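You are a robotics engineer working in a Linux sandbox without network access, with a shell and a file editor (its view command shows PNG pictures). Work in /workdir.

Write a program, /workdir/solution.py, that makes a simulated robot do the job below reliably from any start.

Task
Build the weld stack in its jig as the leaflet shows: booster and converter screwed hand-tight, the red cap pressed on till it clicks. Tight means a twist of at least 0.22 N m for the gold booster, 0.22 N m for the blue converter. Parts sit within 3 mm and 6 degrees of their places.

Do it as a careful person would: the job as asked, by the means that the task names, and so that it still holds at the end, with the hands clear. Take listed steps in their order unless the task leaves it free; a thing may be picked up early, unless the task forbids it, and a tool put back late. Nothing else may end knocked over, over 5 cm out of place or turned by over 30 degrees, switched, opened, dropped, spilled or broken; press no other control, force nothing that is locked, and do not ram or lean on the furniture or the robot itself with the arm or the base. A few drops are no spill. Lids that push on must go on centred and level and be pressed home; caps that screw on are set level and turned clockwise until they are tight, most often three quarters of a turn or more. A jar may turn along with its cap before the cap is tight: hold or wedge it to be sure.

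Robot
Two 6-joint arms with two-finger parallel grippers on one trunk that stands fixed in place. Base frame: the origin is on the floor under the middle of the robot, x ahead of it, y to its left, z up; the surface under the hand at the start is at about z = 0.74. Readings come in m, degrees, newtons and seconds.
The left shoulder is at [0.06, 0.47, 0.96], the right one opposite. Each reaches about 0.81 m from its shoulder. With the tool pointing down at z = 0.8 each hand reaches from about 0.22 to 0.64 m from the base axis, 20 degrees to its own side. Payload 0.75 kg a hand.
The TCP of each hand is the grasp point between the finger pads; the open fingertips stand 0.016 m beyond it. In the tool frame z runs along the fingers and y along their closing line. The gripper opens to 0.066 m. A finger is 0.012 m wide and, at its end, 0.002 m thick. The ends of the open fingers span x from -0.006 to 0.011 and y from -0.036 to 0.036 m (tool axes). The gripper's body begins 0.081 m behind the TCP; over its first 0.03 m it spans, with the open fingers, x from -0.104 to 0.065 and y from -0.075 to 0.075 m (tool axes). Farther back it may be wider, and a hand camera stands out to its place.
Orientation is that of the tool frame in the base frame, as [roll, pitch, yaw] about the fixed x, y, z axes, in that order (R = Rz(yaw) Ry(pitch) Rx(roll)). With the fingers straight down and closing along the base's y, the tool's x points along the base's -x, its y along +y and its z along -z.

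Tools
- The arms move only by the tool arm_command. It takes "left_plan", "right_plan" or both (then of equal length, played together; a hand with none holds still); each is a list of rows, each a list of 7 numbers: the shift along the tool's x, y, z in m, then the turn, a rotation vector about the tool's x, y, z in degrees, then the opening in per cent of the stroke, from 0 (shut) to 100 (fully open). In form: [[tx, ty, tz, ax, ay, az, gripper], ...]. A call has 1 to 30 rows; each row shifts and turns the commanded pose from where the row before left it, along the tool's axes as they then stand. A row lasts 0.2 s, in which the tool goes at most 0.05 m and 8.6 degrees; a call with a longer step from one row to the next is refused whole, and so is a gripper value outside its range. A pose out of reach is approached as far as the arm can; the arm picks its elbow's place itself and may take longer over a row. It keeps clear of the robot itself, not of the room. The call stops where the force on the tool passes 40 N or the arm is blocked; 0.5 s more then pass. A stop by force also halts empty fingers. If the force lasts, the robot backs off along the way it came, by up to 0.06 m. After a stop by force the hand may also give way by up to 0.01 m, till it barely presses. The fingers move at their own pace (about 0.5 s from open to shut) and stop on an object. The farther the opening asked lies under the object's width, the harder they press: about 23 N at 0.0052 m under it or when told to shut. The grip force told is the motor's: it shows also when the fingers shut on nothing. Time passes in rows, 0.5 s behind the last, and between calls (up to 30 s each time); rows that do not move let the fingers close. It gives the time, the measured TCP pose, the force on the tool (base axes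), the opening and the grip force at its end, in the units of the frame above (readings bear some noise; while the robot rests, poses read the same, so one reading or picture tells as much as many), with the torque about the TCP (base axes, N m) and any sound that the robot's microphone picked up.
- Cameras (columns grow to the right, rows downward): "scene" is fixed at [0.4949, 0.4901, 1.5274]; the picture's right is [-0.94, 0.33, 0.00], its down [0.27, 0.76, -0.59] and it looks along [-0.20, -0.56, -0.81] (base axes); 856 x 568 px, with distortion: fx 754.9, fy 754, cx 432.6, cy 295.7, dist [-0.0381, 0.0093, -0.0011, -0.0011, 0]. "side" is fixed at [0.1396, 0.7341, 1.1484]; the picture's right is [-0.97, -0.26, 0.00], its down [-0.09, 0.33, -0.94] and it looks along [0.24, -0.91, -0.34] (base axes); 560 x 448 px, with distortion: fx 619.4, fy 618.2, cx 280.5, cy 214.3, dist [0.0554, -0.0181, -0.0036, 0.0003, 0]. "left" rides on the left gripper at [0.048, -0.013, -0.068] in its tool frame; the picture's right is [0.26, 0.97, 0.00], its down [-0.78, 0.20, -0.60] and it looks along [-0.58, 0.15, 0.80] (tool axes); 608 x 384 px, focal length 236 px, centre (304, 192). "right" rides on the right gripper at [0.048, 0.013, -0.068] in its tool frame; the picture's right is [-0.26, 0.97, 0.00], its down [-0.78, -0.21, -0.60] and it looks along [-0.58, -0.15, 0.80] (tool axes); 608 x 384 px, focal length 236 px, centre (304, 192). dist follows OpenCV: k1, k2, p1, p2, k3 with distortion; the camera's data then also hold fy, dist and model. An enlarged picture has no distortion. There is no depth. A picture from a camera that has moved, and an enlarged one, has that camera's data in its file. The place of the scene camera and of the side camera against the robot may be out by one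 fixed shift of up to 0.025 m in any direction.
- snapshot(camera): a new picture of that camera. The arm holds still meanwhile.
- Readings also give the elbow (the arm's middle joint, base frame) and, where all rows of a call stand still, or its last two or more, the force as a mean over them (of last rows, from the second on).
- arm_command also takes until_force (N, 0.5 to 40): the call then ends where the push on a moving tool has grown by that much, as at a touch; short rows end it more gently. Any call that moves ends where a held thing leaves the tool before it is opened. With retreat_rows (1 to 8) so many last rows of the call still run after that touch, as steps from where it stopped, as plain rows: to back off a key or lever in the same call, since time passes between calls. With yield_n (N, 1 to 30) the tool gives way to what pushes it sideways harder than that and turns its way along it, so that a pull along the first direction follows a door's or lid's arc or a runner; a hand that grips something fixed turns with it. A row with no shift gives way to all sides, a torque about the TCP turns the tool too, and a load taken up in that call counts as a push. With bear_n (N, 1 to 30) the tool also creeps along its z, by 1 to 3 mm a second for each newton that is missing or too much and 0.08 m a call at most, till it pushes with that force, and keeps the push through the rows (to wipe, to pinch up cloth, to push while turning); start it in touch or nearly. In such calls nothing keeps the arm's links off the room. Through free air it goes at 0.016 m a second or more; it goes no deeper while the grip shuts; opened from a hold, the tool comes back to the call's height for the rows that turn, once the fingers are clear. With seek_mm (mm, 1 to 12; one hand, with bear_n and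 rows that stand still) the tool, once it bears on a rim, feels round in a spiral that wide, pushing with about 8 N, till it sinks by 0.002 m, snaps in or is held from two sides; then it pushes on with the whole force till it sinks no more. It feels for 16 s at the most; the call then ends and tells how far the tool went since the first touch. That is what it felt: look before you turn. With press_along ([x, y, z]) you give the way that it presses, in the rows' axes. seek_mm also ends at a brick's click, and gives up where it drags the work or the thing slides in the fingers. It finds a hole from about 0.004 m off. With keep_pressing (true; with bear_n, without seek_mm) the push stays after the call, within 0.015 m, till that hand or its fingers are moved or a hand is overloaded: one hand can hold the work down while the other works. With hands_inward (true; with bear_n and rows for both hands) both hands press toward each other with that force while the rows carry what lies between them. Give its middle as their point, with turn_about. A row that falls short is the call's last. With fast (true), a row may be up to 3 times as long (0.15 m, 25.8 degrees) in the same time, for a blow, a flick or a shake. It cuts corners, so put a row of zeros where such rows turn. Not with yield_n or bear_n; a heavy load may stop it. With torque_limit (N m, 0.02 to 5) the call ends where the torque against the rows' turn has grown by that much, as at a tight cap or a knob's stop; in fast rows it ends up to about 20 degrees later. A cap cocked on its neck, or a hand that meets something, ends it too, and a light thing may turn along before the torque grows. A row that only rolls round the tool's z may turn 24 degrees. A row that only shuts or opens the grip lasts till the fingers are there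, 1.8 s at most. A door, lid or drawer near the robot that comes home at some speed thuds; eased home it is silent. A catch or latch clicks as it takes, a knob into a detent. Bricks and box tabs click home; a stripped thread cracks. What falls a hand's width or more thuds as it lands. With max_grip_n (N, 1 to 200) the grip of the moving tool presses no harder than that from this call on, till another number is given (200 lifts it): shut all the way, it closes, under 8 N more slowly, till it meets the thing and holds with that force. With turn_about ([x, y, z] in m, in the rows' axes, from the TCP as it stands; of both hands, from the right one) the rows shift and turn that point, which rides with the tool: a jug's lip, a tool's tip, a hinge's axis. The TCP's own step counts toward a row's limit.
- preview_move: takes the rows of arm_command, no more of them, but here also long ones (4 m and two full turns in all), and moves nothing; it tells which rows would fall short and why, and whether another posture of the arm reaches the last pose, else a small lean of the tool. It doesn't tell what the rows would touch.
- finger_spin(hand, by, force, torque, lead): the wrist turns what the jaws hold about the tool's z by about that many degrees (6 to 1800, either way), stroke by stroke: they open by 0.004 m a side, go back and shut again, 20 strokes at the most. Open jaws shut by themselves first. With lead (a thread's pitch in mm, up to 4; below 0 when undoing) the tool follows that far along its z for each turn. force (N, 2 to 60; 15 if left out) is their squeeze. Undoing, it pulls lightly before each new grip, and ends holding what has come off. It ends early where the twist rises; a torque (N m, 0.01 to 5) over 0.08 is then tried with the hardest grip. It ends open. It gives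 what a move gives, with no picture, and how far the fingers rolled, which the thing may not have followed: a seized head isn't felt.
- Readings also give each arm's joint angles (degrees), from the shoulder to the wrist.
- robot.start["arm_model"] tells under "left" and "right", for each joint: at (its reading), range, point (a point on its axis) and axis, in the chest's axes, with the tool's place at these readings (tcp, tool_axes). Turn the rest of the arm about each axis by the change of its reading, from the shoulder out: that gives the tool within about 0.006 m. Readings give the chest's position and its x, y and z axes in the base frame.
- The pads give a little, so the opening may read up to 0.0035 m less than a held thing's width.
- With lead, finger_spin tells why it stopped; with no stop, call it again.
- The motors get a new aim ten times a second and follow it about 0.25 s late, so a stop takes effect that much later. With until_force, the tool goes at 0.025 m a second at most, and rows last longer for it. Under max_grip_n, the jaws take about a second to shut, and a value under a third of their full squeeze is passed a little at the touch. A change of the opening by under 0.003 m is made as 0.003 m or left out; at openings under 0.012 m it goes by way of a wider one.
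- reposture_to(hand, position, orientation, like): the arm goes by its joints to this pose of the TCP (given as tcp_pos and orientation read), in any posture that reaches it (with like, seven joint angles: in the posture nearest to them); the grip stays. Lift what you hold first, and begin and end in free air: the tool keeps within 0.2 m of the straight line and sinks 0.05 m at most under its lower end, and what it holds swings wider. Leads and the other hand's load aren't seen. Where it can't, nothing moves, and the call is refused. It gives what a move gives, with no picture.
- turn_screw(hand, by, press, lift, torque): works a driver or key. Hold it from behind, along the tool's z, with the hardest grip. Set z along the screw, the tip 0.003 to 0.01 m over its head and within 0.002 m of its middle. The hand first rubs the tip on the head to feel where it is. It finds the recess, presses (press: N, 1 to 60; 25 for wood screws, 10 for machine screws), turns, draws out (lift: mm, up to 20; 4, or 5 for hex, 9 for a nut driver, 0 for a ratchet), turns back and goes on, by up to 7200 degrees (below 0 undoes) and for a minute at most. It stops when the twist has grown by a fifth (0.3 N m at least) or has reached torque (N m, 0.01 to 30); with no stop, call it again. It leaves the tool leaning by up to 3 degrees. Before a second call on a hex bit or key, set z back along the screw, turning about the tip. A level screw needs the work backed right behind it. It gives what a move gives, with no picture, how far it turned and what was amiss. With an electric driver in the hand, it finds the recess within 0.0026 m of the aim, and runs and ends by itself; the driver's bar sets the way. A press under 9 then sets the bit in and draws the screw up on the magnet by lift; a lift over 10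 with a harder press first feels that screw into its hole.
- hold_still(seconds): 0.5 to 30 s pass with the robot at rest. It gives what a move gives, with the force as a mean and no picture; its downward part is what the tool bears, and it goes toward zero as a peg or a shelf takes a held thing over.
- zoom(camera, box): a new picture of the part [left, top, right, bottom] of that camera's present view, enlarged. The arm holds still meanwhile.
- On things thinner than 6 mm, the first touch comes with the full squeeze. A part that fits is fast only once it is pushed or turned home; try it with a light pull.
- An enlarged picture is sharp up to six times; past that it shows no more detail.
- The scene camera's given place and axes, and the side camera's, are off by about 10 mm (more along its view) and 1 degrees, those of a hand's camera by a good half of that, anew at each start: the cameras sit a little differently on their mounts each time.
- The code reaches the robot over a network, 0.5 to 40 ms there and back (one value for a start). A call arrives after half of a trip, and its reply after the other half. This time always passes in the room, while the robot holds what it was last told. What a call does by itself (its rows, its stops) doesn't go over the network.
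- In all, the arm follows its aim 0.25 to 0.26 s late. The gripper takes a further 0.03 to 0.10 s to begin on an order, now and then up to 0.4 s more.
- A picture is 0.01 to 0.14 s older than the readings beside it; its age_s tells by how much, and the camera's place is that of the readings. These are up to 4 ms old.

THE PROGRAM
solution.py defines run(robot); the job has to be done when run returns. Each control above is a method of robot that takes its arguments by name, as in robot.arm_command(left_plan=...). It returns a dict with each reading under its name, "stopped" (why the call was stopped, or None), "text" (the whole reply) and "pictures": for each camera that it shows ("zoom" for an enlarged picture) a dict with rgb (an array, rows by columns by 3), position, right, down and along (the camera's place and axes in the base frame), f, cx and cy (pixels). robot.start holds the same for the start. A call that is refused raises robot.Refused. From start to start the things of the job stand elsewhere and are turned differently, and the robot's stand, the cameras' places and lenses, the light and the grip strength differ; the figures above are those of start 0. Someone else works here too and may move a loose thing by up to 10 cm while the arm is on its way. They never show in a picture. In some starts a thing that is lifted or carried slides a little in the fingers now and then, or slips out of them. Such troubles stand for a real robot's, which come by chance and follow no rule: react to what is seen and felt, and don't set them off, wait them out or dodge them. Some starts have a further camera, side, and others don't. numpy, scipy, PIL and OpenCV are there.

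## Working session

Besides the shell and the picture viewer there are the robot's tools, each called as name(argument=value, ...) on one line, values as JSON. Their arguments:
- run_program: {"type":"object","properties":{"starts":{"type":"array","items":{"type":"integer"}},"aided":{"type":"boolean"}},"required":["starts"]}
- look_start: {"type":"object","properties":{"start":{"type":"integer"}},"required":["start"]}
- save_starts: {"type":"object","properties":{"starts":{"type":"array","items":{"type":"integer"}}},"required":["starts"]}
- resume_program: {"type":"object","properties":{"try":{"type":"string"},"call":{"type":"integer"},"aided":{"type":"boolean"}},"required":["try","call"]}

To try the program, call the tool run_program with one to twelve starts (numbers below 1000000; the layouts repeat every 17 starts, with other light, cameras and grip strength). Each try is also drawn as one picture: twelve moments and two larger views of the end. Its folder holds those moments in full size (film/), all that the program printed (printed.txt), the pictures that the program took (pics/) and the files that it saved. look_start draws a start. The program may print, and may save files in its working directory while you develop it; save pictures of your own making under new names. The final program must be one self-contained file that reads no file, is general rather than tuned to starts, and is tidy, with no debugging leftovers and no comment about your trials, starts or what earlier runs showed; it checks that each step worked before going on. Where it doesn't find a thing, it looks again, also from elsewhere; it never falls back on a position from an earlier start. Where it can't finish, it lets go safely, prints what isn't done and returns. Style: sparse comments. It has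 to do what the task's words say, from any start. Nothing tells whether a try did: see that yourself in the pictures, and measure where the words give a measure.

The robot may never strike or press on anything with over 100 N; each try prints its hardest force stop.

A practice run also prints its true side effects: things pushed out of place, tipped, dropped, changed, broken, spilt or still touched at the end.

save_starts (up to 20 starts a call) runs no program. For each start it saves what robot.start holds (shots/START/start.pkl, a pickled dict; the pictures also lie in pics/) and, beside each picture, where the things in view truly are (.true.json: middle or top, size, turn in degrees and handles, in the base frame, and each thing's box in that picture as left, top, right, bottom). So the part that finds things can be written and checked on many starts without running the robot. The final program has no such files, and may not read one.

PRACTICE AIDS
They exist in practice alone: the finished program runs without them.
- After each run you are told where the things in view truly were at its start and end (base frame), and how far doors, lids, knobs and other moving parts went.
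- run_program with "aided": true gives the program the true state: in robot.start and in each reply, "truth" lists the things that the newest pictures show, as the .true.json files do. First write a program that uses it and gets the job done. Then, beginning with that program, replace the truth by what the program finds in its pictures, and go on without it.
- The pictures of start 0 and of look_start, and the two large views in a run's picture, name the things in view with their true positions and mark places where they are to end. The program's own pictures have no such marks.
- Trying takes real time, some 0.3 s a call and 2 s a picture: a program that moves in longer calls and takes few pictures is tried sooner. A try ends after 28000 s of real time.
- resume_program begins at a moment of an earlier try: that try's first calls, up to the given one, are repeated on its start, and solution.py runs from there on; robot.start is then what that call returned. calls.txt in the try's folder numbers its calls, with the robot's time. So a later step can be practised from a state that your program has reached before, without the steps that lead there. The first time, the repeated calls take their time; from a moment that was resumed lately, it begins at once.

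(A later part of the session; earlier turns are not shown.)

```bash
cd /workdir && cat src/c_arm.py
```

```text
# ---------------------------------------------------------------- one arm

UPPER_ARM, FOREARM, WRIST_TO_TCP = np.hypot(0.3, 0.05955), 0.3, 0.1997
ELBOW_BEND = np.arctan2(0.05955, 0.3)
LOWEST = np.array([-170, -95, 26, -165, -100, -168]) * DEG
HIGHEST = np.array([170, 66, 160, 165, 120, 168]) * DEG
STIFFNESS = np.array([43, 265, 227, 10, 37, 10])
STROKE = 66 * MM
FINGER = Hull((16, -1.7, 8.7, 0, 1.7), (-15, -12.5, 14.5, 2.9, 15.2), (-32, -17, 19, 4.5, 22),
              (-52, -22, 24, 6, 26), (-76, -13, 15, 6, 28))
RAIL = Hull((-75, -25, 28, -75, 75), (-101, -25, 28, -75, 75))
HOUSING = Hull((-90, -108, -55, -24, 24), (-140, -108, -25, -24, 24))
CAMERA = Hull((-60, 40, 67, -13, 13), (-92, 28, 67, -13, 13))
WRIST = Hull((-101, -26, 26, -30, 30), (-225, -26, 26, -30, 30))


def fingertips(opening):
    """The finger edges that the hand's own camera sees."""
    edges = np.array([[(8.7, 0.05, 16.1), (-1.65, -0.05, 15.8)], [(-1.65, -0.05, 15.8), (-12.5, 2.9, -15)],
                      [(8.1, 1.6, 16.3), (14.5, 15.2, -15)]]) + (0, opening / MM / 2, 0)
    return Thing("fingertips", [Wire(edges * (1, side, 1)) for side in (1, -1)])


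class Arm:
    """Joint angles q are as read. The calibration holds joint offsets, camera seat and base shift."""

    def __init__(self, robot, name):
        self.robot, self.name = robot, name
        self.side = 1 if name == "right" else -1
        self.shoulder = np.array([0.06, -0.47 * self.side, 0.96])
        self.calibration = np.zeros(15)
        self.aim, self.grip, self.weight, self.droop = None, 100, 0, np.zeros(6)
        self.read(robot.start)
        picture = robot.start["pictures"][name]
        self.mount = inv(self.reading) @ camera_pose(picture)
        self.lens = picture["f"], np.array([picture["cx"], picture["cy"]]), np.array(picture["rgb"].shape[1::-1])

    def chain(self, q):
        """The tool's pose, the joints' axes and a point on each."""
        q = q * (self.side, 1, 1, self.side, 1, self.side)
        waist = rot_z(q[0])
        elbow = self.shoulder + (waist @ rot_y(q[1] + ELBOW_BEND))[:, 2] * UPPER_ARM
        forearm = waist @ rot_y(q[1] + q[2]) @ rot_z(q[3])
        wrist = elbow + forearm[:, 2] * FOREARM
        hand = forearm @ rot_y(q[4]) @ rot_z(q[5])
        axes = np.array([UP * self.side, waist[:, 1], waist[:, 1], forearm[:, 2] * self.side, forearm[:, 1],
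                         hand[:, 2] * self.side])
        points = np.array([self.shoulder, self.shoulder, elbow, wrist, wrist, wrist])
        return pose(hand, wrist + hand[:, 2] * WRIST_TO_TCP), axes, points

    def jacobian(self, q):
        T, axes, points = self.chain(q)
        return np.vstack([np.cross(axes, T[:3, 3] - points).T, axes.T])

    def tool(self, q=None):
        q = self.q if q is None else q
        return moved(self.chain(q + self.calibration[:6])[0], self.calibration[12:])

    def seat(self):
        return self.mount @ expm(self.calibration[6:12])

    def camera(self, q=None):
        return self.tool(q) @ self.seat()

    def pieces(self, opening=None):
        half = (self.opening if opening is None else opening) / 2
        fingers = [(FINGER, pose(np.diag([1, side, 1]), (0, side * half, 0))) for side in (1, -1)]
        camera = CAMERA, pose(p=(0, 13 * MM * self.side, 0))
        return fingers + [camera] + [(hull, np.eye(4)) for hull in (RAIL, HOUSING, WRIST)]

    def joints(self, T, near=None):
        """The readings at which the tool truly stands at T, or None."""
        wrist = T[:3, 3] - T[:3, 2] * WRIST_TO_TCP - self.calibration[12:] - self.shoulder
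        cos = (wrist @ wrist - UPPER_ARM ** 2 - FOREARM ** 2) / (2 * UPPER_ARM * FOREARM)
        if abs(cos) > 1:
            return None
        bend, waist = np.arccos(cos), heading(wrist)
        lift = angle(UP, wrist) - np.arctan2(FOREARM * np.sin(bend), UPPER_ARM + FOREARM * cos)
        M = (rot_z(waist) @ rot_y(lift + bend)).T @ T[:3, :3]
        options = [np.array([waist * self.side, lift - ELBOW_BEND, bend + ELBOW_BEND,
                             self.side * np.arctan2(k * M[1, 2], k * M[0, 2]), k * angle(UP, M[:, 2]),
                             self.side * np.arctan2(k * M[2, 1], -k * M[2, 0])]) - self.calibration[:6]
                   for k in (1, -1)]
        if near is None:
            options = [q for q in options if (q > LOWEST).all() and (q < HIGHEST).all()]
            return min(options, key=lambda q: abs(q[3]) + 0.3 * abs(q[5]), default=None)
        q = min(options, key=lambda q: norm(q - near))
        return q if (q > LOWEST - 4 * DEG).all() and (q < HIGHEST + 4 * DEG).all() and norm(q - near) < 2 else None

    def read(self, reply):
        def get(key):
            return np.array(reply[f"{self.name}_{key}"], float)

        self.reading = pose(Rotation.from_euler("xyz", get("orientation"), degrees=True).as_matrix(), get("tcp_pos"))
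        self.opening, self.force, self.torque = float(get("opening")), get("force"), get("wrist_torque")
        q = get("joint angles")[[0, 1, 3, 4, 5, 6]] * DEG
        T = self.chain(q)[0]
        error = np.concatenate([self.reading[:3, 3] - T[:3, 3], logm(self.reading @ inv(T))[3:]])
        weight = np.repeat([10.0, 1.0], 3)
        J = self.jacobian(q) * weight[:, None]
        self.q = q + np.linalg.solve(J.T @ J + np.eye(6), J.T @ (error * weight))
        return reply

    def slack(self, q):
        """The command's lead over a resting joint: its middle from gravity, its half width from friction."""
        T, axes, points = self.chain(q)
        elbow, hand = (norm((p - self.shoulder)[:2]) for p in (points[2], points[3] + T[:3, 2] * 0.03))
        lever = 0.4 * elbow + 0.6 * hand
        sag = np.array([0, -3.8 * lever, -1.25 * (hand - elbow), 0, 0, 0])
        band = np.array([0.14, 0.65 + 1.35 * lever, 0.42, 0.22, 0.26, 0.2])
        arms = T[:3, 3] - points
        load = self.weight * (axes[:, 0] * arms[:, 1] - axes[:, 1] * arms[:, 0]) / STIFFNESS
        return sag * DEG + load + self.droop, band * DEG + 0.35 * abs(load)

    def lead(self, q, start=None, state=None):
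        """The command that takes each joint through its dead band to q, and where in the band it ends."""
        sag, band = self.slack(q)
        if start is None:
            start, state = self.q, self.state()
        way = np.clip((q - start) / (0.1 * DEG), -1, 1)
        state = np.where(state * np.sign(way) > 1, state, state + abs(way) * (np.sign(way) - state))
        return q + sag + band * state, state

    def state(self):
        if self.aim is None:
            return np.zeros(6)
        sag, band = self.slack(self.q)
        return np.clip((self.aim_joints() - self.q - sag) / band, -1.3, 1.3)

    def aim_joints(self):
        q = self.q
        for _ in range(4):
            T = self.chain(q)[0]
            error = np.concatenate([self.aim[:3, 3] - T[:3, 3], logm(self.aim @ inv(T))[3:]])
            J = self.jacobian(q)
            q = q + np.linalg.solve(J.T @ J + 1e-5 * np.eye(6), J.T @ error)
        return q

    def command(self, q, halvings=3):
        """Sets the command anew, moving by the joints; a way that is refused is taken in halves."""
        T = self.chain(q)[0]
        try:
            reply = self.robot.reposture_to(
                hand=self.name, position=T[:3, 3].tolist(), like=np.insert(q / DEG, 2, 0).tolist(),
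                orientation=Rotation.from_matrix(T[:3, :3]).as_euler("xyz", degrees=True).tolist())
        except self.robot.Refused as refusal:
            if not halvings:
                raise Trouble(f"the {self.name} arm can't move there: {refusal}")
            self.command((self.q + q) / 2, halvings - 1)
            return self.command(q, halvings - 1)
        self.aim = None
        if self.read(reply)["stopped"]:
            raise Trouble(f"the {self.name} arm was stopped: {reply['stopped']}")
        self.aim = T

    def jump(self, q):
        far = abs(q - self.q) > 3 * DEG
        self.command(self.lead(q)[0])
        self.droop -= np.clip(np.where(far, self.q - q, 0), -DEG, DEG) * (0, 0.5, 0.2, 0, 0.1, 0)

    def play(self, aims, **options):
        """Runs the command through these poses, a row each. Returns the last reply."""
        if self.aim is None:
            self.command(self.lead(self.q)[0])
        rows = []
        for aim in aims:
            step = logm(inv(self.aim) @ aim)
            for left in range(1 + int(max(norm(step[:3]) / 0.04, norm(step[3:]) / (8 * DEG))), 0, -1):
                step = logm(inv(self.aim) @ aim) / left
                row = np.concatenate([step[:3].round(4), (step[3:] / DEG).round(2)])
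                self.aim = self.aim @ expm(np.concatenate([row[:3], row[3:] * DEG]))
                rows.append([*row.tolist(), float(self.grip)])
        for k in range(0, len(rows), 30):
            reply = self.read(self.robot.arm_command(**{f"{self.name}_plan": rows[k:k + 30]}, **options))
            if reply["stopped"]:
                note("stopped", reply["stopped"])  # dev
                self.aim = None
                break
        return reply

    def follow(self, poses, **options):
        """Takes the tool through these true poses, making up for sag and friction."""
        aims, q, state = [], self.q, self.state()
        for T in poses:
            start, q = q, self.joints(T, q)
            if q is None:
                raise Trouble(f"out of the {self.name} arm's reach")
            command, state = self.lead(q, start, state)
            aims.append(self.chain(command)[0])
        return self.play(aims, **options)

    def shift(self, by, step=8 * MM):
        start, count = self.tool(), 1 + int(norm(by) / step)
        self.follow([moved(start, by * (k + 1) / count) for k in range(count)])

    def steer(self, T, rows=1):
        """One small step towards T. A joint that has to turn back gets only part of its dead band at once."""
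        q = self.joints(T, self.q)
        if q is None:
            raise Trouble(f"out of the {self.name} arm's reach")
        if self.aim is None:
            self.command(self.lead(self.q)[0])
        sag, band = self.slack(self.q)
        way, lead = np.sign(q - self.q), self.aim_joints() - self.q - sag
        lead += np.minimum(abs(q - self.q) / (0.12 * DEG), 1) * way * np.maximum(0.6 * band - way * lead, 0)
        return self.play([self.chain(q + sag + lead)[0]] * rows)

    def reach(self, T):
        for _ in range(3):
            self.follow([T])
            miss = logm(inv(T) @ self.tool())
            if norm(miss[:3]) < 2 * MM and norm(miss[3:]) < 0.5 * DEG:
                break

    def glide(self, goal, point, way, tolerance=0.5 * MM, limit=5, guided=False):
        """Takes the tool along way to the goal, keeping this point of it on the line.

        The last millimetres are taken slowly, so that the joints creep and don't jerk. A guided
        thing is left to find its own line. Returns how far short a force above limit stopped it.
        """
        def left():
            off = apply(goal, point) - apply(self.tool(), point)
            aside = off - way * (off @ way)
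            return off @ way, aside * max(1 - guided * tolerance / (norm(aside) + 1e-9), 0)

        along, aside = left()
        if along > 5 * MM and not guided:
            self.follow([moved(goal, -way * (along - min(along / 4, 6 * MM)))])
        for count in range(45):
            along, aside = left()
            note("  glide %.1f" % (along / MM), (aside / MM).round(1), self.force)  # dev
            excess = norm(aside) - tolerance * (1 + count / 15)
            if (along < 0.5 * MM and (excess < 0 or guided)) or -self.force @ way - self.weight * way[2] > limit + 2:
                break
            step = min(along, np.clip(along / 3, (1 + guided) * MM, 8 * MM))
            if excess > 0.2 * max(along - 2 * MM, 0) and not guided:
                step = min(step, 0.3 * MM)
            R = self.tool()[:3, :3] @ rot(0.3 * logm(inv(self.tool()) @ goal)[3:])
            self.steer(pose(R, apply(self.tool(), point) + way * step + 0.7 * aside - R @ point),
                       6 if along < 6 * MM and not guided else 1)
        return max(along, 0)

    def relax(self):
        """Puts the command in the middle of the dead bands, where the arm doesn't creep."""
        self.play([self.chain(self.q + self.slack(self.q)[0])[0]])

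    def set_opening(self, width):
        self.grip = np.clip(width / STROKE * 100, 0, 100)
        if self.aim is None:
            self.command(self.lead(self.q)[0])
        for _ in range(4):
            before = self.opening
            self.play([self.aim] * 2)
            if abs(self.opening - width) < 1.5 * MM or (abs(self.opening - before) < 0.3 * MM and _):
                break


def camera_pose(picture):
    axes = np.array([picture["right"], picture["down"], picture["along"]]).T
    return pose(Rotation.from_matrix(axes).as_matrix(), picture["position"])
```

```bash
cd /workdir && cat src/d_cell.py
```

```text
# ---------------------------------------------------------------- the work place

PLATFORM_FRONT, PLATFORM_TOP = 0.195, 0.838
LEAFLET_LEAN = 30 * DEG
CELL = 3 * MM
GRID = np.stack(np.meshgrid(np.arange(0.15, 0.8, CELL), np.arange(-0.62, 0.62, CELL), indexing="ij"), -1)
FIXED = spread(0.01, 0.01)
ON_TABLE = (25, 25, 0.2), (0.2, 0.2, 25)


def disc_mean(image, outer, inner=0):
    n = int(outer / CELL) + 1
    radius = np.hypot(*np.ogrid[-n:n + 1, -n:n + 1]) * CELL
    kernel = ((radius <= outer) & (radius >= inner)).astype(np.float32)
    return cv2.filter2D(image.astype(np.float32), -1, kernel / kernel.sum())


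class Cell:
    """Both arms, the cameras and what is known of the things."""

    def __init__(self, robot):
        self.robot = robot
        self.arms = [Arm(robot, "right"), Arm(robot, "left")]
        (self.jig, self.horn, self.booster, self.converter, self.ring, self.cap, self.washers, self.holder,
         self.leaflet) = make_things()
        self.things = [self.jig, self.holder, self.horn, self.booster, self.converter, self.ring, self.cap,
                       *self.washers]
        self.built = []
        self.floor = TABLE + 0.09
        self.scene = camera_pose(robot.start["pictures"]["scene"])
        self.sightings, self.overview = [], []

    def other(self, arm):
        return self.arms[arm is self.arms[0]]

    def nearest(self, point):
        return sorted(self.arms, key=lambda arm: norm((point - arm.shoulder)[:2]))

    def known(self, *without):
        return [thing for thing in self.things if thing.pose is not None and thing not in without]

    def held(self, arm):
        return [thing for thing in self.things if thing.hand == arm.name]

    # ------------------------------------------------------------ keeping clear

    def body(self, arm, q, opening=None):
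        """Points on the hand and the forearm, and the room that each needs."""
        points = np.vstack([apply(T, hull.points) for hull, T in arm.pieces(opening)])
        room = np.clip((10 * MM - points[:, 2]) * 0.08, 0, 8 * MM)
        _, _, (*_, elbow, wrist, _, _) = arm.chain(q)
        return (np.vstack([apply(arm.tool(q), points), np.linspace(elbow, wrist, 6)]),
                np.append(room, np.full(6, 45 * MM)))

    def clearance(self, arm, q, opening=None, ignore=(), load=(), alone=False):
        """The gap between this arm, with the load's points (tool frame), and everything else."""
        points, room = self.body(arm, q, opening)
        if len(load):
            points, room = np.vstack([points, apply(arm.tool(q), load)]), np.append(room, np.zeros(len(load)))
        gaps = [points[:, 2] - self.floor,
                np.maximum(points[:, 0] - PLATFORM_FRONT, points[:, 2] - PLATFORM_TOP) - 5 * MM]
        if self.leaflet.pose is not None:
            gaps.append(self.leaflet.distance(points) - 5 * MM)
        gap = (np.min(gaps, 0) - room).min()
        for thing in self.known(*ignore):
            if not thing.hand:
                near = norm(points - thing.middle(), axis=1) - thing.size - room < gap
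                if near.any():
                    gap = min(gap, (thing.distance(points[near]) - room[near]).min())
        if not alone:
            others, their_room = self.body(self.other(arm), self.other(arm).q)
            apart = norm(points[::3, None] - others[::3], axis=2) - room[::3, None] - their_room[::3]
            gap = min(gap, apart.min() - 20 * MM)
        return gap

    def load(self, arm):
        return np.vstack([apply(thing.pose, thing.skin()) for thing in self.held(arm)] + [np.zeros((0, 3))])

    def travel(self, arm, goal):
        """Moves by the joints, over whatever is in the way."""
        load = self.load(arm)

        def gap(q):
            return self.clearance(arm, q, load=load)

        def free(a, b):
            length = abs((b - a) * (0.7, 0.7, 0.5, 0.2, 0.25, 0.1)).sum()
            ends = gap(a) - 3 * MM, gap(b) - 3 * MM
            for t in np.linspace(0, 1, 3 + int(length / 0.03))[1:-1]:
                if gap(a + t * (b - a)) < min(22 * MM, ends[0] + 0.1 * t * length, ends[1] + 0.1 * (1 - t) * length):
                    return False
            return True

        raised = np.array([0, -DEG, 0, 0, 0, 0])
        lifts = itertools.product((0, 7, 16, 30), repeat=2)
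        for first, last in sorted(lifts, key=sum):
            route = [arm.q] + [q + raised * lift for q, lift in ((arm.q, first), (goal, last)) if lift] + [goal]
            if all(gap(q) > 15 * MM for q in route[1:-1]) and all(free(a, b) for a, b in zip(route, route[1:])):
                for q in route[1:]:
                    arm.jump(q)
                return
        raise Trouble(f"no free way for the {arm.name} arm")

    # ------------------------------------------------------------ looking

    def shoot(self, arm, target=None, half=None):
        """A picture of that hand's camera, enlarged to half this size around the target if one is given."""
        reply = self.robot.hold_still(seconds=0.5)
        for each in self.arms:
            each.read(reply)
        if target is None:
            picture = self.robot.snapshot(camera=arm.name)["pictures"][arm.name]
        else:
            f, centre, size = arm.lens
            local = apply(inv(arm.camera()), target)
            span = size / size[1] * np.clip(f * half / max(local[2], 0.03), size[1] / 12, size[1] / 2)
            middle = np.clip(local[:2] / max(local[2], 0.03) * f + centre, span, size - span)
            box = np.concatenate([middle - span, middle + span]).round().astype(int)
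            picture = self.robot.zoom(camera=arm.name, box=box.tolist())["pictures"]["zoom"]
        return View(picture, arm.camera(), spread(0.7, 0.15), self.arms, arm)

    def vantage(self, arm, target, distance, swing, tilt, roll=0):
        """Joints for a look at the target, as near as can be to this distance and these angles (degrees)."""
        sight = arm.seat() @ pose(p=unit(np.array([0, -0.5, 1])))
        changes = itertools.product((0, 8, -8, 16, -16, 26), (0, 12, -12, 25, -25), (0, 0.04, 0.08, 0.13))
        for lean, turn, back in sorted(changes, key=lambda c: abs(c[0]) + 0.6 * abs(c[1]) + 200 * c[2]):
            azimuth = heading(target - arm.shoulder) + (swing + turn) * DEG * arm.side
            R = leaning(azimuth, (tilt + lean) * DEG) @ rot_z(roll * DEG * arm.side)
            eye = arm.seat()[:3, 3]
            q = arm.joints(pose(R, target - R @ (eye + (sight[:3, 3] - eye) * (distance + back))))
            if q is not None and self.clearance(arm, q) > 20 * MM:
                return q
        raise Trouble(f"the {arm.name} hand can't get a view")

    def look(self, arm, target, half, *where):
        self.travel(arm, self.vantage(arm, target, *where))
        return self.shoot(arm, target, half)

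    def park(self, arm, aside=0.0, ahead=0.0):
        """High up on its own side, looking over the table."""
        T = pose(leaning(arm.side * 6 * DEG, 21 * DEG), (0.17 + ahead, -arm.side * (0.21 + aside), 1.18))
        if norm(arm.tool()[:3, 3] - T[:3, 3]) > 0.03:
            self.travel(arm, arm.joints(T))

    # ------------------------------------------------------------ calibration

    def calibrate(self):
        for arm in self.arms:
            arm.set_opening(STROKE)
            self.park(arm)
        for arm in self.arms:
            self.sight_fingers(arm)
        self.find_jig()
        for arm in self.arms:
            seen = 0
            for where in ((0.28, 15, 30), (0.24, -45, 25), (0.22, 0, 15, 60), (0.22, 50, 22), (0.25, 10, 55),
                          (0.22, -10, 15, -60), (0.3, 25, 40, -30), (0.26, -25, 45, 30)):
                view = self.look(arm, self.jig.middle(), 0.085 if seen > 1 else 0.11, *where)
                view.doubt = spread(12, 3)
                offsets = itertools.product((0, -4, 4, -8, 8), (0, -14, 14)) if seen < 3 else [(0, 0)]
                guesses = [(self.jig.at(self.jig.pose @ pose(rot_z(yaw * DEG), UP * z * MM)), FIXED) for yaw, z in offsets]
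                seen += self.sight_jig(arm, locate(view, guesses, 100))
            self.park(arm)
            if seen < 5:
                raise Trouble(f"the {arm.name} camera doesn't see the jig well enough")

    def sight_fingers(self, arm):
        view = self.shoot(arm, apply(arm.tool(), UP * 8 * MM), 36 * MM)
        view.doubt = spread(7, 0.7)
        tips = fingertips(arm.opening).at(arm.tool())
        fits = []
        for depth, aside in itertools.product((0, -7, 7), (0, -6, 6)):
            start = copy.copy(view)
            start.camera = view.camera @ pose(p=np.array([aside, 0, depth]) * MM)
            fits.append(locate(start, [(tips, FIXED)], 80, tries=1))
        fit = max(fits, key=Fit.quality)
        show("fingers", fit)  # dev
        if fit.quality() < 0.5:
            raise Trouble(f"the {arm.name} camera doesn't show its fingers")
        self.add_sighting(arm, fit, None)

    def sight_jig(self, arm, fit):
        show("jig", fit)  # dev
        if fit.quality() < 0.55:
            return False
        self.add_sighting(arm, fit, arm.q)
        return True

    def add_sighting(self, arm, fit, q):
        """Notes where the camera was against the jig (or the fingers, without q) and calibrates anew."""
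        view, thing = fit.views[0], fit.things[0]
        noise = fit.covariance(view) * 3 + (spread(0.05, 0.05) if q is None else spread(0.25, 0.08))
        self.sightings.append((arm, q, inv(fit.seen(view, thing)), np.linalg.cholesky(np.linalg.inv(noise)).T))
        jig = self.jig.pose if self.jig.pose is not None else np.eye(4)
        sd = np.concatenate([np.array([1, 0.5, 0.5, 3, 2, 3]) * DEG, np.full(3, 6 * MM), np.full(3, 0.6 * DEG),
                             np.full(3, 5 * MM)])

        def errors(x):
            self.arms[0].calibration, self.arms[1].calibration = x[:15] * sd, x[15:30] * sd
            frame = pose(rot_z(x[32] * DEG) @ jig[:3, :3], jig[:3, 3] + (x[30] * MM, x[31] * MM, 0))
            if self.jig.pose is not None:
                self.jig.pose = frame
            misses = [weight @ logm(inv(seen) @ (arm.seat() if q is None else inv(frame) @ arm.camera(q)))
                      for arm, q, seen, weight in self.sightings]
            return np.concatenate([x[:30], x[30:] / 100] + [m / (1 + m @ m / 30) ** 0.25 for m in misses])

        start = np.concatenate([arm.calibration / sd for arm in self.arms] + [np.zeros(3)])
        errors(least_squares(errors, start, method="lm", max_nfev=250).x)

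    def find_jig(self):
        for (aside, ahead), arm in itertools.product(((0, 0), (-0.05, 0.12), (0.15, 0.08)), self.arms):
            self.park(arm, aside, ahead)
            for point in self.peaks(self.heat(self.jig, [self.shoot(arm)]))[:2]:
                view = self.look(arm, point + UP * 0.01, 0.14, 0.36, 0, 28)
                view.doubt = spread(10, 3)
                fit = locate(view, self.guesses(self.jig, point), 100, tries=4)
                show("find jig", fit)  # dev
                if fit.quality() > 0.55:
                    self.jig.pose = fit.pose(fit.things[0])
                    self.jig.pose = pose(rot_z(heading(self.jig.pose[:3, 0])), (*self.jig.pose[:2, 3], TABLE))
                    view.camera = self.jig.pose @ inv(fit.seen(view, fit.things[0]))
                    self.sight_jig(arm, Fit([view], {self.jig: FIXED}).solve())
                    return
        raise Trouble("the jig isn't to be seen")

    # ------------------------------------------------------------ finding things

    def survey(self, aside=0.0, ahead=0.0):
        """New pictures of the whole table."""
        for arm in self.arms:
            self.park(arm, aside, ahead)
        self.overview = [self.shoot(arm) for arm in self.arms]
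        picture = self.robot.snapshot(camera="scene")["pictures"]["scene"]
        view = View(picture, self.scene, spread(18, 1), self.arms)
        fit = locate(view, [(self.jig, FIXED)], 60, self.known(self.jig))
        show("scene", fit)  # dev
        if fit.quality() > 0.5:
            view.camera = fit.camera(view)
            self.overview.append(view)

    def uncovered(self, view, things):
        """The pixels that neither these things nor the hands cover."""
        clouds = [apply(T, hull.points) for hull, T in view.hands]
        clouds += [apply(inv(view.camera) @ view.place(thing), thing.skin()) for thing in things]
        free = np.zeros(view.size[::-1], np.uint8)
        free[2:-2, 2:-2] = 1
        for cloud in clouds:
            uv = view.pixel(cloud[cloud[:, 2] > 4 * MM])
            if len(uv) > 2:
                outline = cv2.convexHull(np.clip(uv, -5000, 5000).astype(np.int32))
                cv2.fillConvexPoly(free, outline, 0)
                cv2.polylines(free, [outline], True, 0, 3)
        return free > 0

    def heat(self, thing, views):
        """For each place on the table, how much the colours there look like that thing."""
        cover = [t for t in (self.jig, self.leaflet, *self.built) if t.pose is not None]
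        if thing.colour == "copper":
            cover.append(self.holder)
        radius = 0.8 * thing.radius + 2 * MM
        rim = 1.25 * thing.size + 6 * MM
        z = TABLE + (thing.height - 3 * MM if thing.colour == "grey" else min(thing.height / 2, 22 * MM))
        total, weight = 0, 0
        for view in views:
            uv = view.project(np.dstack([GRID, np.full(GRID.shape[:2], z)]))
            free = view.lookup(self.uncovered(view, cover), uv)
            colour, mat = (view.lookup(view.mask(name), uv) & free for name in (thing.colour, "mat"))
            around = disc_mean(free, rim + 12 * MM, rim) + 0.05
            score = disc_mean(colour, radius) - 0.7 * disc_mean(colour, rim + 12 * MM, rim) / around
            total += np.maximum(score, 0) * np.clip(2.5 * disc_mean(mat, rim + 12 * MM, rim) / around, 0, 1)
            weight += disc_mean(free, radius)
        return total / np.maximum(weight, 1)

    @staticmethod
    def peaks(heat):
        heat, points = heat.astype(np.float32), []
        while len(points) < 3 and heat.max() > 0.1:
            i, j = np.unravel_index(heat.argmax(), heat.shape)
            points.append(np.append(GRID[i, j], TABLE))
            cv2.circle(heat, (int(j), int(i)), int(0.04 / CELL), 0, -1)
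        return points

    @staticmethod
    def guesses(thing, point):
        """The ways that the thing may rest with its middle over the point."""
        guesses = []
        for rest in thing.rests:
            round_one = abs(rest[2, 2]) > 0.99 and not thing.turn
            for yaw in range(0, 1 if round_one else thing.turn if rest[2, 2] > 0.99 else 360, 12):
                T = pose(rot_z(yaw * DEG)) @ rest
                T = moved(T, (*(point - thing.middle(T))[:2], TABLE))
                guesses.append((thing.at(T), spread(*ON_TABLE, T[:3, :3])))
        return guesses

    def coloured(self, view, thing):
        """The share of the thing's middle part in the picture that has its colour."""
        middle = thing.middle(view.place(thing))
        points = middle + 0.8 * (apply(view.place(thing), thing.skin()) - middle)
        uv = view.project(points)
        free = view.lookup(self.uncovered(view, []), uv)
        return view.lookup(view.mask(thing.colour), uv)[free].sum() / (free.sum() + 1)

    def inspect(self, thing, point):
        """Looks closely for the thing near that point; notes its pose if it is there."""
        target = point + UP * min(thing.height / 2, 0.03)
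        for arm, swing in zip(self.nearest(point), (0, 10)):
            try:
                view = self.look(arm, target, thing.size + 0.035, 0.24, swing, 22)
            except Trouble:
                continue
            fit = locate(view, self.guesses(thing, point), 25 * MM * view.scale(target), self.known(thing), tries=5)
            found = thing.at(fit.pose(fit.things[0]))
            show(f"inspect {thing.name} colour {self.coloured(view, found):.2f}", fit)  # dev
            if fit.quality() > 0.45 and self.coloured(view, found) > 0.25:
                thing.pose = found.pose
                return True
            self.park(arm)
        return False

    def find(self, thing):
        thing.pose = thing.hand = None
        for where in (None, (0, 0), (-0.05, 0.12), (0.15, 0.08), (0.05, -0.07)):
            if where:
                self.survey(*where)
            if any(self.inspect(thing, point) for point in self.peaks(self.heat(thing, self.overview))):
                return
        raise Trouble(f"the {thing.name} isn't to be seen")

    def find_leaflet(self):
        """Fits the leaflet's foot: paper just behind it, and mat before and beside it."""
        across = np.linspace(-0.2, 0.2, 11)
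        slope = np.tan(LEAFLET_LEAN)
        paper = np.array([(z * slope, y, z) for z in (0.008, 0.02) for y in across]
                         + [(z * slope, y, z) for z in (0.05, 0.1, 0.15) for y in (-0.203, 0.203)])
        bare = np.array([(x, y, 0) for x in (-0.006, -0.02) for y in across]
                        + [(z * slope, y, z) for z in (0.02, 0.05, 0.1, 0.15) for y in (-0.22, 0.22)])
        free = [self.uncovered(view, []) for view in self.overview]
        best = np.array([0.65, 0, 0])
        for span in ((0.16, 0.3, 0.15), (0.02, 0.04, 0.06), (0.006, 0.012, 0.02)):
            tries = best + np.array(list(itertools.product(*(np.linspace(-s, s, n) for s, n in zip(span, (25, 21, 7))))))
            turns = Rotation.from_euler("z", tries[:, 2]).as_matrix()
            score = 0
            for points, sign in ((paper, 1), (bare, -1)):
                world = np.einsum("nij,kj->nki", turns, points) + (tries * (1, 1, 0) + UP * TABLE)[:, None]
                for view, usable in zip(self.overview, free):
                    vote = (view.mask("paper") * 1.0 - view.mask("mat")) * usable
                    score += sign * view.lookup(vote, view.project(world)).sum(1)
            best = tries[score.argmax()]
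        note("leaflet", best, score.max())  # dev
        self.leaflet.pose = pose(rot_z(best[2]) @ rot_y(LEAFLET_LEAN), (*best[:2], TABLE)) @ pose(p=(0.1, 0, 0))

    def find_all(self):
        self.survey()
        self.find_leaflet()
        for thing in (self.holder, self.ring, self.horn, self.cap, self.booster, self.converter):
            self.find(thing)
        for washer, x in zip(self.washers, (29, -29)):
            washer.pose = self.holder.pose @ pose(p=(x * MM, 0, 15 * MM))
        self.floor = TABLE
```

```bash
cd /workdir && cat src/e_handling.py src/f_stack.py src/z_dev.py dev/t1.py dev/t4.py
```

```text
# ---------------------------------------------------------------- picking up and setting down

PAD_X = 3.5 * MM
GRIPS = {  # height of the grip on the thing, its width there, the pad's point that meets it (mm), weight (N)
    "horn": (52, 42, 13, 3.6), "booster": (48, 34, 11, 2.5), "converter": (45, 42, 11, 3.2), "ring": (9, 54, 13, 0.6),
    "cap": (10, 18, 13, 0), "first washer": (1, 30, 12, 0), "second washer": (1, 30, 12, 0)}
WORKING_PITCHES = (18, 25, 32, 39)
TURNING_PITCHES = (0, 20, 48, 58, 68, 80, 92, 104, 116, 130, -50, -65, -80, -92, -104, -116)


class Grasp:
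    """The fingers come along the thing's axis from above, pitched towards the spin's direction."""

    def __init__(self, thing, pitch, spin=0):
        height, width, depth = np.array(GRIPS[thing.name][:3]) * MM
        if thing.height > 0.05:
            depth -= 4 * MM * np.sin(pitch * DEG) ** 2
        self.pitch, self.spin = pitch, spin
        self.width = 56 * MM if spin else width
        self.opening = min(self.width + 18 * MM, STROKE)
        self.point = np.array([PAD_X, 0, depth])
        R = leaning(spin * DEG, pitch * DEG)
        self.tool = pose(R, UP * height - R @ self.point)


def grasps(thing, pitches):
    return [Grasp(thing, pitch, spin) for pitch in pitches for spin in ((0, 90) if thing.turn else (0,))]


def cheapest(options):
    return min(options, key=lambda option: option[0], default=(np.inf,))


class Handling(Cell):

    def effort(self, arm, T, opening, ignore):
        """A cost for working with the tool at T; infinite where it can't be done."""
        q = arm.joints(T)
        if q is None or abs(q[4]) < 14 * DEG:
            return np.inf
        gap = self.clearance(arm, q, opening, ignore, alone=True)
        if gap < 0:
            return np.inf
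        limits = np.minimum(q - LOWEST, HIGHEST - q) / DEG
        return (3 * max(1 - gap / (12 * MM), 0) ** 2 + 3 * (np.maximum(1 - limits / 28, 0) ** 2).sum()
                + 3 * max(1 - abs(q[4]) / (38 * DEG), 0) ** 2 + 0.3 * q[3] ** 2 + 0.05 * q[5] ** 2)

    def access(self, arm, thing, T, grasp, lift=0.04):
        """The cost of having the thing in this grasp at T, and the best of the poses alike to T."""
        ignore = [thing] + [self.holder, *self.built] * (thing in self.washers) + self.built[-1:] * (lift > 0.04)
        tools = [(S @ grasp.tool, S) for S in thing.alike(T)]
        costs = [(self.effort(arm, tool, grasp.opening, ignore) + 6 * tool[2, 1] ** 2, tool, S)
                 for tool, S in tools if tool[2, 2] < -0.3 and abs(tool[2, 1]) < 0.55]
        for cost, tool, S in sorted(costs, key=lambda option: option[0]):
            for shift in (-tool[:3, 2] * 0.025, -tool[:3, 2] * 0.055, UP * lift):
                if cost < np.inf:
                    cost += 0.2 * self.effort(arm, moved(tool, shift), grasp.opening, ignore)
            if cost < np.inf:
                return cost, S
        return np.inf, None

    def plan(self, thing, pitches, goals, lift=0.04):
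        """The cheapest way to take the thing to one of the arm's goals (cost, pose)."""
        options = []
        for arm, grasp in itertools.product(self.arms, grasps(thing, pitches)):
            taking, start = self.access(arm, thing, thing.pose, grasp)
            for cost, goal in goals(arm) if taking < np.inf else ():
                setting, goal = self.access(arm, thing, goal, grasp, lift)
                options.append((taking + setting + cost + 0.3 * bool(grasp.spin), arm, grasp, start, goal))
        return cheapest(options)

    def free_spots(self, arm, thing):
        """Two places on the mat with much room round them, well within that arm's reach."""
        points = np.array([(x, y, TABLE + 0.01) for x in np.arange(0.28, 0.57, 0.02) for y in np.arange(-0.36, 0.37, 0.02)])
        room = np.min([other.distance(points) for other in [*self.known(thing), self.leaflet]], 0)
        score = (np.minimum(room, 0.13) - 0.5 * abs(norm((points - arm.shoulder)[:, :2], axis=1) - 0.46)
                 - 0.1 * norm(points - thing.middle(), axis=1) - (room < thing.size + 0.02))
        first = points[score.argmax()]
        second = points[(score - 2 * (norm(points - first, axis=1) < 0.09)).argmax()]
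        return [(0, first), (0.3, second)]

    def restage(self, thing):
        """Stands the thing up at a free spot or, where that can't be done at once, lays it down ready for that."""
        def goals(arm):
            for cost, spot in self.free_spots(arm, thing):
                outwards = heading(spot - arm.shoulder)
                for rest in thing.rests:
                    standing = rest[2, 2] > 0.99
                    yaws = (0, 45, -45, 90) if thing.turn and standing else (0,) if standing else (145, -145)
                    for yaw in yaws if rest[2, 2] > -0.5 else ():
                        T = pose(rot_z(outwards + yaw * DEG)) @ rest
                        yield cost + 3.5 * (not standing), moved(T, (*(spot - thing.middle(T))[:2], TABLE))

        cost, *move = self.plan(thing, TURNING_PITCHES, goals)
        if cost == np.inf:
            raise Trouble(f"the {thing.name} lies where no hand can take it")
        arm, grasp, start, goal = move
        note("restage", thing.name, round(cost, 2), arm.name, grasp.pitch, grasp.spin, goal[:3, 3], goal[:3, 2])  # dev
        self.pick(arm, thing, grasp, start)
        self.hover(arm, thing, goal, 0.02)
        self.lower(arm, thing, goal)
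        self.release(arm, thing, grasp)

    def approach(self, arm, thing, grasp):
        """Puts the open fingers round the thing, after a last look at it."""
        def back(distance):
            return thing.pose @ grasp.tool @ pose(p=-UP * distance)

        self.park(self.other(arm))
        arm.set_opening(STROKE)
        self.travel(arm, arm.joints(back(0.055)))
        view = self.shoot(arm, thing.middle(), thing.size + 0.02)
        view.doubt = spread(1.2, 0.1)
        yaw = 0.1 if thing.upright() and not thing.turn else 8
        doubt = spread((6, 6, 0.3), (0.3, 0.3, yaw), thing.pose[:3, :3])
        fit = locate(view, [(thing, doubt)], 12 * MM * view.scale(thing.middle()), self.known(thing))
        show(f"before {thing.name}", fit)  # dev
        if fit.quality() < 0.45:
            raise Trouble(f"the {thing.name} isn't where it was")
        note("  moved by", (thing.middle(view.camera @ fit.seen(view, thing)) - thing.middle()) / MM)  # dev
        thing.pose = view.camera @ fit.seen(view, thing)
        arm.grip = grasp.opening / STROKE * 100
        arm.reach(back(0.035))
        short = arm.glide(back(0), grasp.point, back(0)[:3, 2], 0.6 * MM, 9)
        note("short %.1f" % (short / MM), "miss", (logm(inv(back(0)) @ arm.tool()) / np.repeat([MM, DEG], 3)).round(1))  # dev
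        if short > 3 * MM:
            raise Trouble(f"the fingers met something on their way to the {thing.name}")

    def pick(self, arm, thing, grasp, start):
        thing.pose = start
        self.approach(arm, thing, grasp)
        arm.relax()
        arm.set_opening(0)
        thing.pose, thing.hand = inv(arm.tool()) @ thing.pose, arm.name
        self.check_hold(arm, thing, grasp.width)
        arm.weight = GRIPS[thing.name][3]
        arm.shift(UP * 0.04, 4 * MM)
        self.check_hold(arm, thing, grasp.width)

    def check_hold(self, arm, thing, width):
        if not -4.5 * MM < arm.opening - width < 2 * MM:
            raise Trouble(f"the {thing.name} isn't between the fingers")

    def hover(self, arm, thing, goal, height, base=None):
        """Carries the thing to this height over the goal and measures it there, with what it is to go on."""
        width = arm.opening
        q = arm.joints(moved(goal, UP * (height + 0.02)) @ inv(thing.pose))
        if q is None:
            raise Trouble(f"the {thing.name}'s place is out of reach")
        self.travel(arm, q)
        arm.reach(moved(goal, UP * height) @ inv(thing.pose))
        arm.relax()
        self.check_hold(arm, thing, width)
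        self.sight_hold(arm, thing, base)

    def sight_hold(self, arm, thing, base=None):
        view = self.shoot(arm, apply(arm.tool() @ thing.pose, UP * (thing.height / 2 - 12 * MM)), thing.size + 0.022)
        view.doubt = spread(0.2, 0.1)
        doubt = spread((4, 1, 4), (2, 8, 2), thing.pose[:3, :3])
        fit = locate(view, [(thing, doubt)], 6 * MM * view.scale(apply(arm.tool(), thing.middle())))
        before = thing.pose  # dev
        if fit.quality() < 0.4:
            show(f"held {thing.name}", fit)  # dev
            raise Trouble(f"the {thing.name} has shifted in the fingers")
        thing.pose = fit.pose(thing)
        if base:
            view.doubt = spread(0.8, 0.15)
            doubts = {self.jig: FIXED, thing: spread((1.5, 1, 1.5), (1, 2, 1), thing.pose[:3, :3])}
            doubts.setdefault(base, spread((0.4, 0.4, 0.2), 0.2))
            fit = Fit([view], doubts, self.known(*doubts)).solve(10)
            note("  cam", (logm(fit.moves[view]) / np.repeat([MM, DEG], 3)).round(2), "base", (logm(fit.moves[base]) / np.repeat([MM, DEG], 3)).round(2))  # dev
            thing.pose, base.pose = fit.pose(thing), fit.pose(base)
        show(f"held {thing.name}", fit)  # dev
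        note("in hand moved", (logm(thing.pose @ inv(before)) / np.repeat([MM, DEG], 3)).round(1))  # dev

    def lower(self, arm, thing, goal, limit=3):
        """Goes down till the thing bears. Returns its height over the goal."""
        arm.glide(moved(goal, -UP * 6 * MM) @ inv(thing.pose), thing.pose[:3, 3], -UP, 1 * MM, limit + arm.weight, True)
        note("lowered", (((arm.tool() @ thing.pose) - goal)[:3, 3] / MM).round(1), arm.force)  # dev
        return (arm.tool() @ thing.pose - goal)[2, 3]

    def insert(self, arm, thing, goal, gate):
        """Feels for the way in round the place where it is seen, gate being the height of its mouth."""
        tries = [(0, 0)] * 2 + [(r, a + r * 30) for r in (1, 2) for a in range(0, 360, 90 // r)]
        for radius, bearing in tries:
            over = moved(goal, UP * (gate + 1.5 * MM) + rot_z(bearing * DEG)[:, 0] * radius * MM)
            arm.glide(over @ inv(thing.pose), thing.pose[:3, 3], -UP, 0.3 * MM, 3)
            note("over", (((arm.tool() @ thing.pose) - goal)[:3, 3] / MM).round(1))  # dev
            if self.lower(arm, thing, moved(over, -UP * (gate + 1.5 * MM))) < gate - 3 * MM:
                return
            arm.reach(moved(over, UP * 6 * MM) @ inv(thing.pose))
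        raise Trouble(f"the {thing.name} doesn't go in")

    def release(self, arm, thing, grasp):
        arm.weight = 0
        arm.relax()
        thing.pose, thing.hand = arm.tool() @ thing.pose, None
        arm.set_opening(grasp.opening)
        arm.shift(-arm.tool()[:3, 2] * 0.055, 5 * MM)


# ---------------------------------------------------------------- the stack

class Stack(Handling):

    def bring(self, thing, base, height, gate):
        """Takes the thing, standing it up first if need be, and sets it on the base. Returns arm and grasp."""
        def seat():
            return pose(base.pose[:3, :3] if thing.turn else np.eye(3), apply(base.pose, UP * height))

        for _ in range(4):
            cost, *move = self.plan(thing, WORKING_PITCHES, lambda arm: [(0, seat())], gate + 0.041)
            if cost < np.inf:
                break
            self.restage(thing)
        else:
            raise Trouble(f"the {thing.name} can't be got into a grasp that reaches the stack")
        arm, grasp, start, goal = move
        note("bring", thing.name, round(cost, 2), arm.name, grasp.pitch, grasp.spin)  # dev
        self.pick(arm, thing, grasp, start)
        self.hover(arm, thing, goal, gate + (0.02 if thing is self.ring else 0.008), base)
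        self.insert(arm, thing, pose(goal[:3, :3], seat()[:3, 3]), gate)
        return arm, grasp

    def measure(self, arm, thing, base, height):
        """Looks at the thing on its base. Returns how high over its seat it is and how far it leans."""
        seat = apply(base.pose, UP * height)
        thing.pose = pose(rot_z(heading(thing.pose[:3, 0])), seat)
        views = [self.look(arm, seat + UP * thing.height / 2, thing.size + 0.03, 0.17, swing, 42) for swing in (-35, 35)]
        doubts = {self.jig: FIXED, thing: spread((1, 1, 3), (1.5, 1.5, 1.5 if thing.turn else 0.1))}
        doubts.setdefault(base, spread((0.4, 0.4, 0.2), 0.2))
        fit = Fit(views, doubts, self.known(*doubts)).solve(14)
        show(f"measure {thing.name}", fit)  # dev
        thing.pose, base.pose = fit.pose(thing), fit.pose(base)
        off = (inv(base.pose) @ thing.pose)[:3, 3] - UP * height
        note("measured", (off / MM).round(2), "lean %.1f" % (angle(UP, thing.pose[:3, 2]) / DEG), thing.middle())  # dev
        return off[2], angle(UP, thing.pose[:3, 2])


# ---------------------------------------------------------------- development only
import os, pickle, time, sys
np.set_printoptions(precision=4, suppress=True, linewidth=200)
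CALLS = [0]
CLOCK = [0.0]
TRUTH = [None]
VERBOSE = [False]


def note(*words):
    if str(words[0]).startswith("  ") and not VERBOSE[0]:
        print(f"[{CALLS[0]} {CLOCK[0]:.0f}s]", *words, file=open("detail.txt", "a"))
        return
    print(f"[{CALLS[0]} {CLOCK[0]:.0f}s]", *words, flush=True)


def show(label, fit):
    os.makedirs("dbg", exist_ok=True)
    for n, view in enumerate(fit.views):
        im = np.ascontiguousarray(view.rgb[:, :, ::-1])
        for (v, thing), trace in fit.traces.items():
            if v is view:
                uv = view.pixel(apply(fit.seen(view, thing), trace.points))
                for p, w in zip(uv, fit.found[v, thing]):
                    cv2.circle(im, tuple(np.round(p * 8).astype(int).tolist()), 7, (255, 0, 255) if w < .5 else (0, 255, 0), -1, cv2.LINE_AA, 3)
        text = " ".join(f"{t.name[:6]} {fit.quality(t, view):.2f}" for t in fit.things)
        cv2.putText(im, label + " | " + text, (4, im.shape[0] - 8), 0, .5, (0, 255, 255), 1, cv2.LINE_AA)
        cv2.imwrite(f"dbg/{CALLS[0]:04d}_{n}_{label.split()[0]}.png", im)
    note(label, "|", " ; ".join(" ".join(f"{t.name} {fit.quality(t, view):.2f}" for t in fit.things) for view in fit.views))


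class Counting:
    def __init__(self, robot):
        self.inner, self.start, self.Refused = robot, robot.start, robot.Refused
        TRUTH[0] = robot.start.get("truth")

    def __getattr__(self, name):
        def call(**options):
            CALLS[0] += 1
            reply = getattr(self.inner, name)(**options)
            CLOCK[0] = reply.get("time", CLOCK[0])
            TRUTH[0] = reply.get("truth", TRUTH[0])
            return reply
        return call


def checkpoint(job, label):
    robot = job.robot
    views = job.overview
    for item in [job, *job.arms]:
        item.robot = None
    state = dict(job.__dict__)
    sys.modules["weld"] = type(sys)("weld")
    for cls in (Arm, Thing, Lathe, Block, Wire, Hull, View):
        cls.__module__ = "weld"
        setattr(sys.modules["weld"], cls.__name__, cls)
    pickle.dump(state, open(f"ck_{CALLS[0]}.pkl", "wb"))
    for item in [job, *job.arms]:
        item.robot = robot
    note("CHECKPOINT", label, CALLS[0])


def restore(cls, robot, path):
    sys.modules["weld"] = type(sys)("weld")
    for c in (Arm, Thing, Lathe, Block, Wire, Hull, View):
        setattr(sys.modules["weld"], c.__name__, c)
    job = cls.__new__(cls)
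    job.__dict__.update(pickle.load(open(path, "rb")))
    for item in [job, *job.arms]:
        item.robot = robot
    CALLS[0] = int(path.split("_")[-1][:-4])
    return job
def run(robot):
    t0=time.process_time()
    job=Cell(Counting(robot))
    job.calibrate()
    for arm in job.arms: note(arm.name,(arm.calibration[:6]/DEG).round(2),(arm.calibration[6:9]/MM).round(1),(arm.calibration[9:12]/DEG).round(2),(arm.calibration[12:]/MM).round(1))
    for arm,q,seen,w in job.sightings:
        e=logm(inv(seen)@(arm.seat() if q is None else inv(job.jig.pose)@arm.camera(q))); note(arm.name,(e[:3]/MM).round(1),(e[3:]/DEG).round(2),'chi %.1f'%norm(w@e))
    note('cpu',time.process_time()-t0)
    job.find_all()
    for t in job.things: note(t.name,t.middle(),round(heading(t.pose[:3,0 if t.pose[2,2]>.9 else 2])/DEG))
    note('cpu',time.process_time()-t0)
    checkpoint(job,'found')
def run(robot):
    job=restore(Stack,Counting(robot),'/workdir/runs/015_start0/ck_109.pkl')
    for arm in job.arms: arm.weight=0
    for arm in job.arms: job.park(arm)
    for thing,base,h,gate in((job.horn,job.jig,9.7,20),(job.washers[0],job.horn,64,12.8)):
        arm,g=job.bring(thing,base,h*MM,gate*MM); job.release(arm,thing,g); job.measure(arm,thing,base,h*MM); job.built.append(thing)
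    checkpoint(job,'washer')
    arm,g=job.bring(job.booster,job.horn,65.8*MM,11*MM)
    job.grasp=(g.pitch,g.spin)
    checkpoint(job,'booster on')
```

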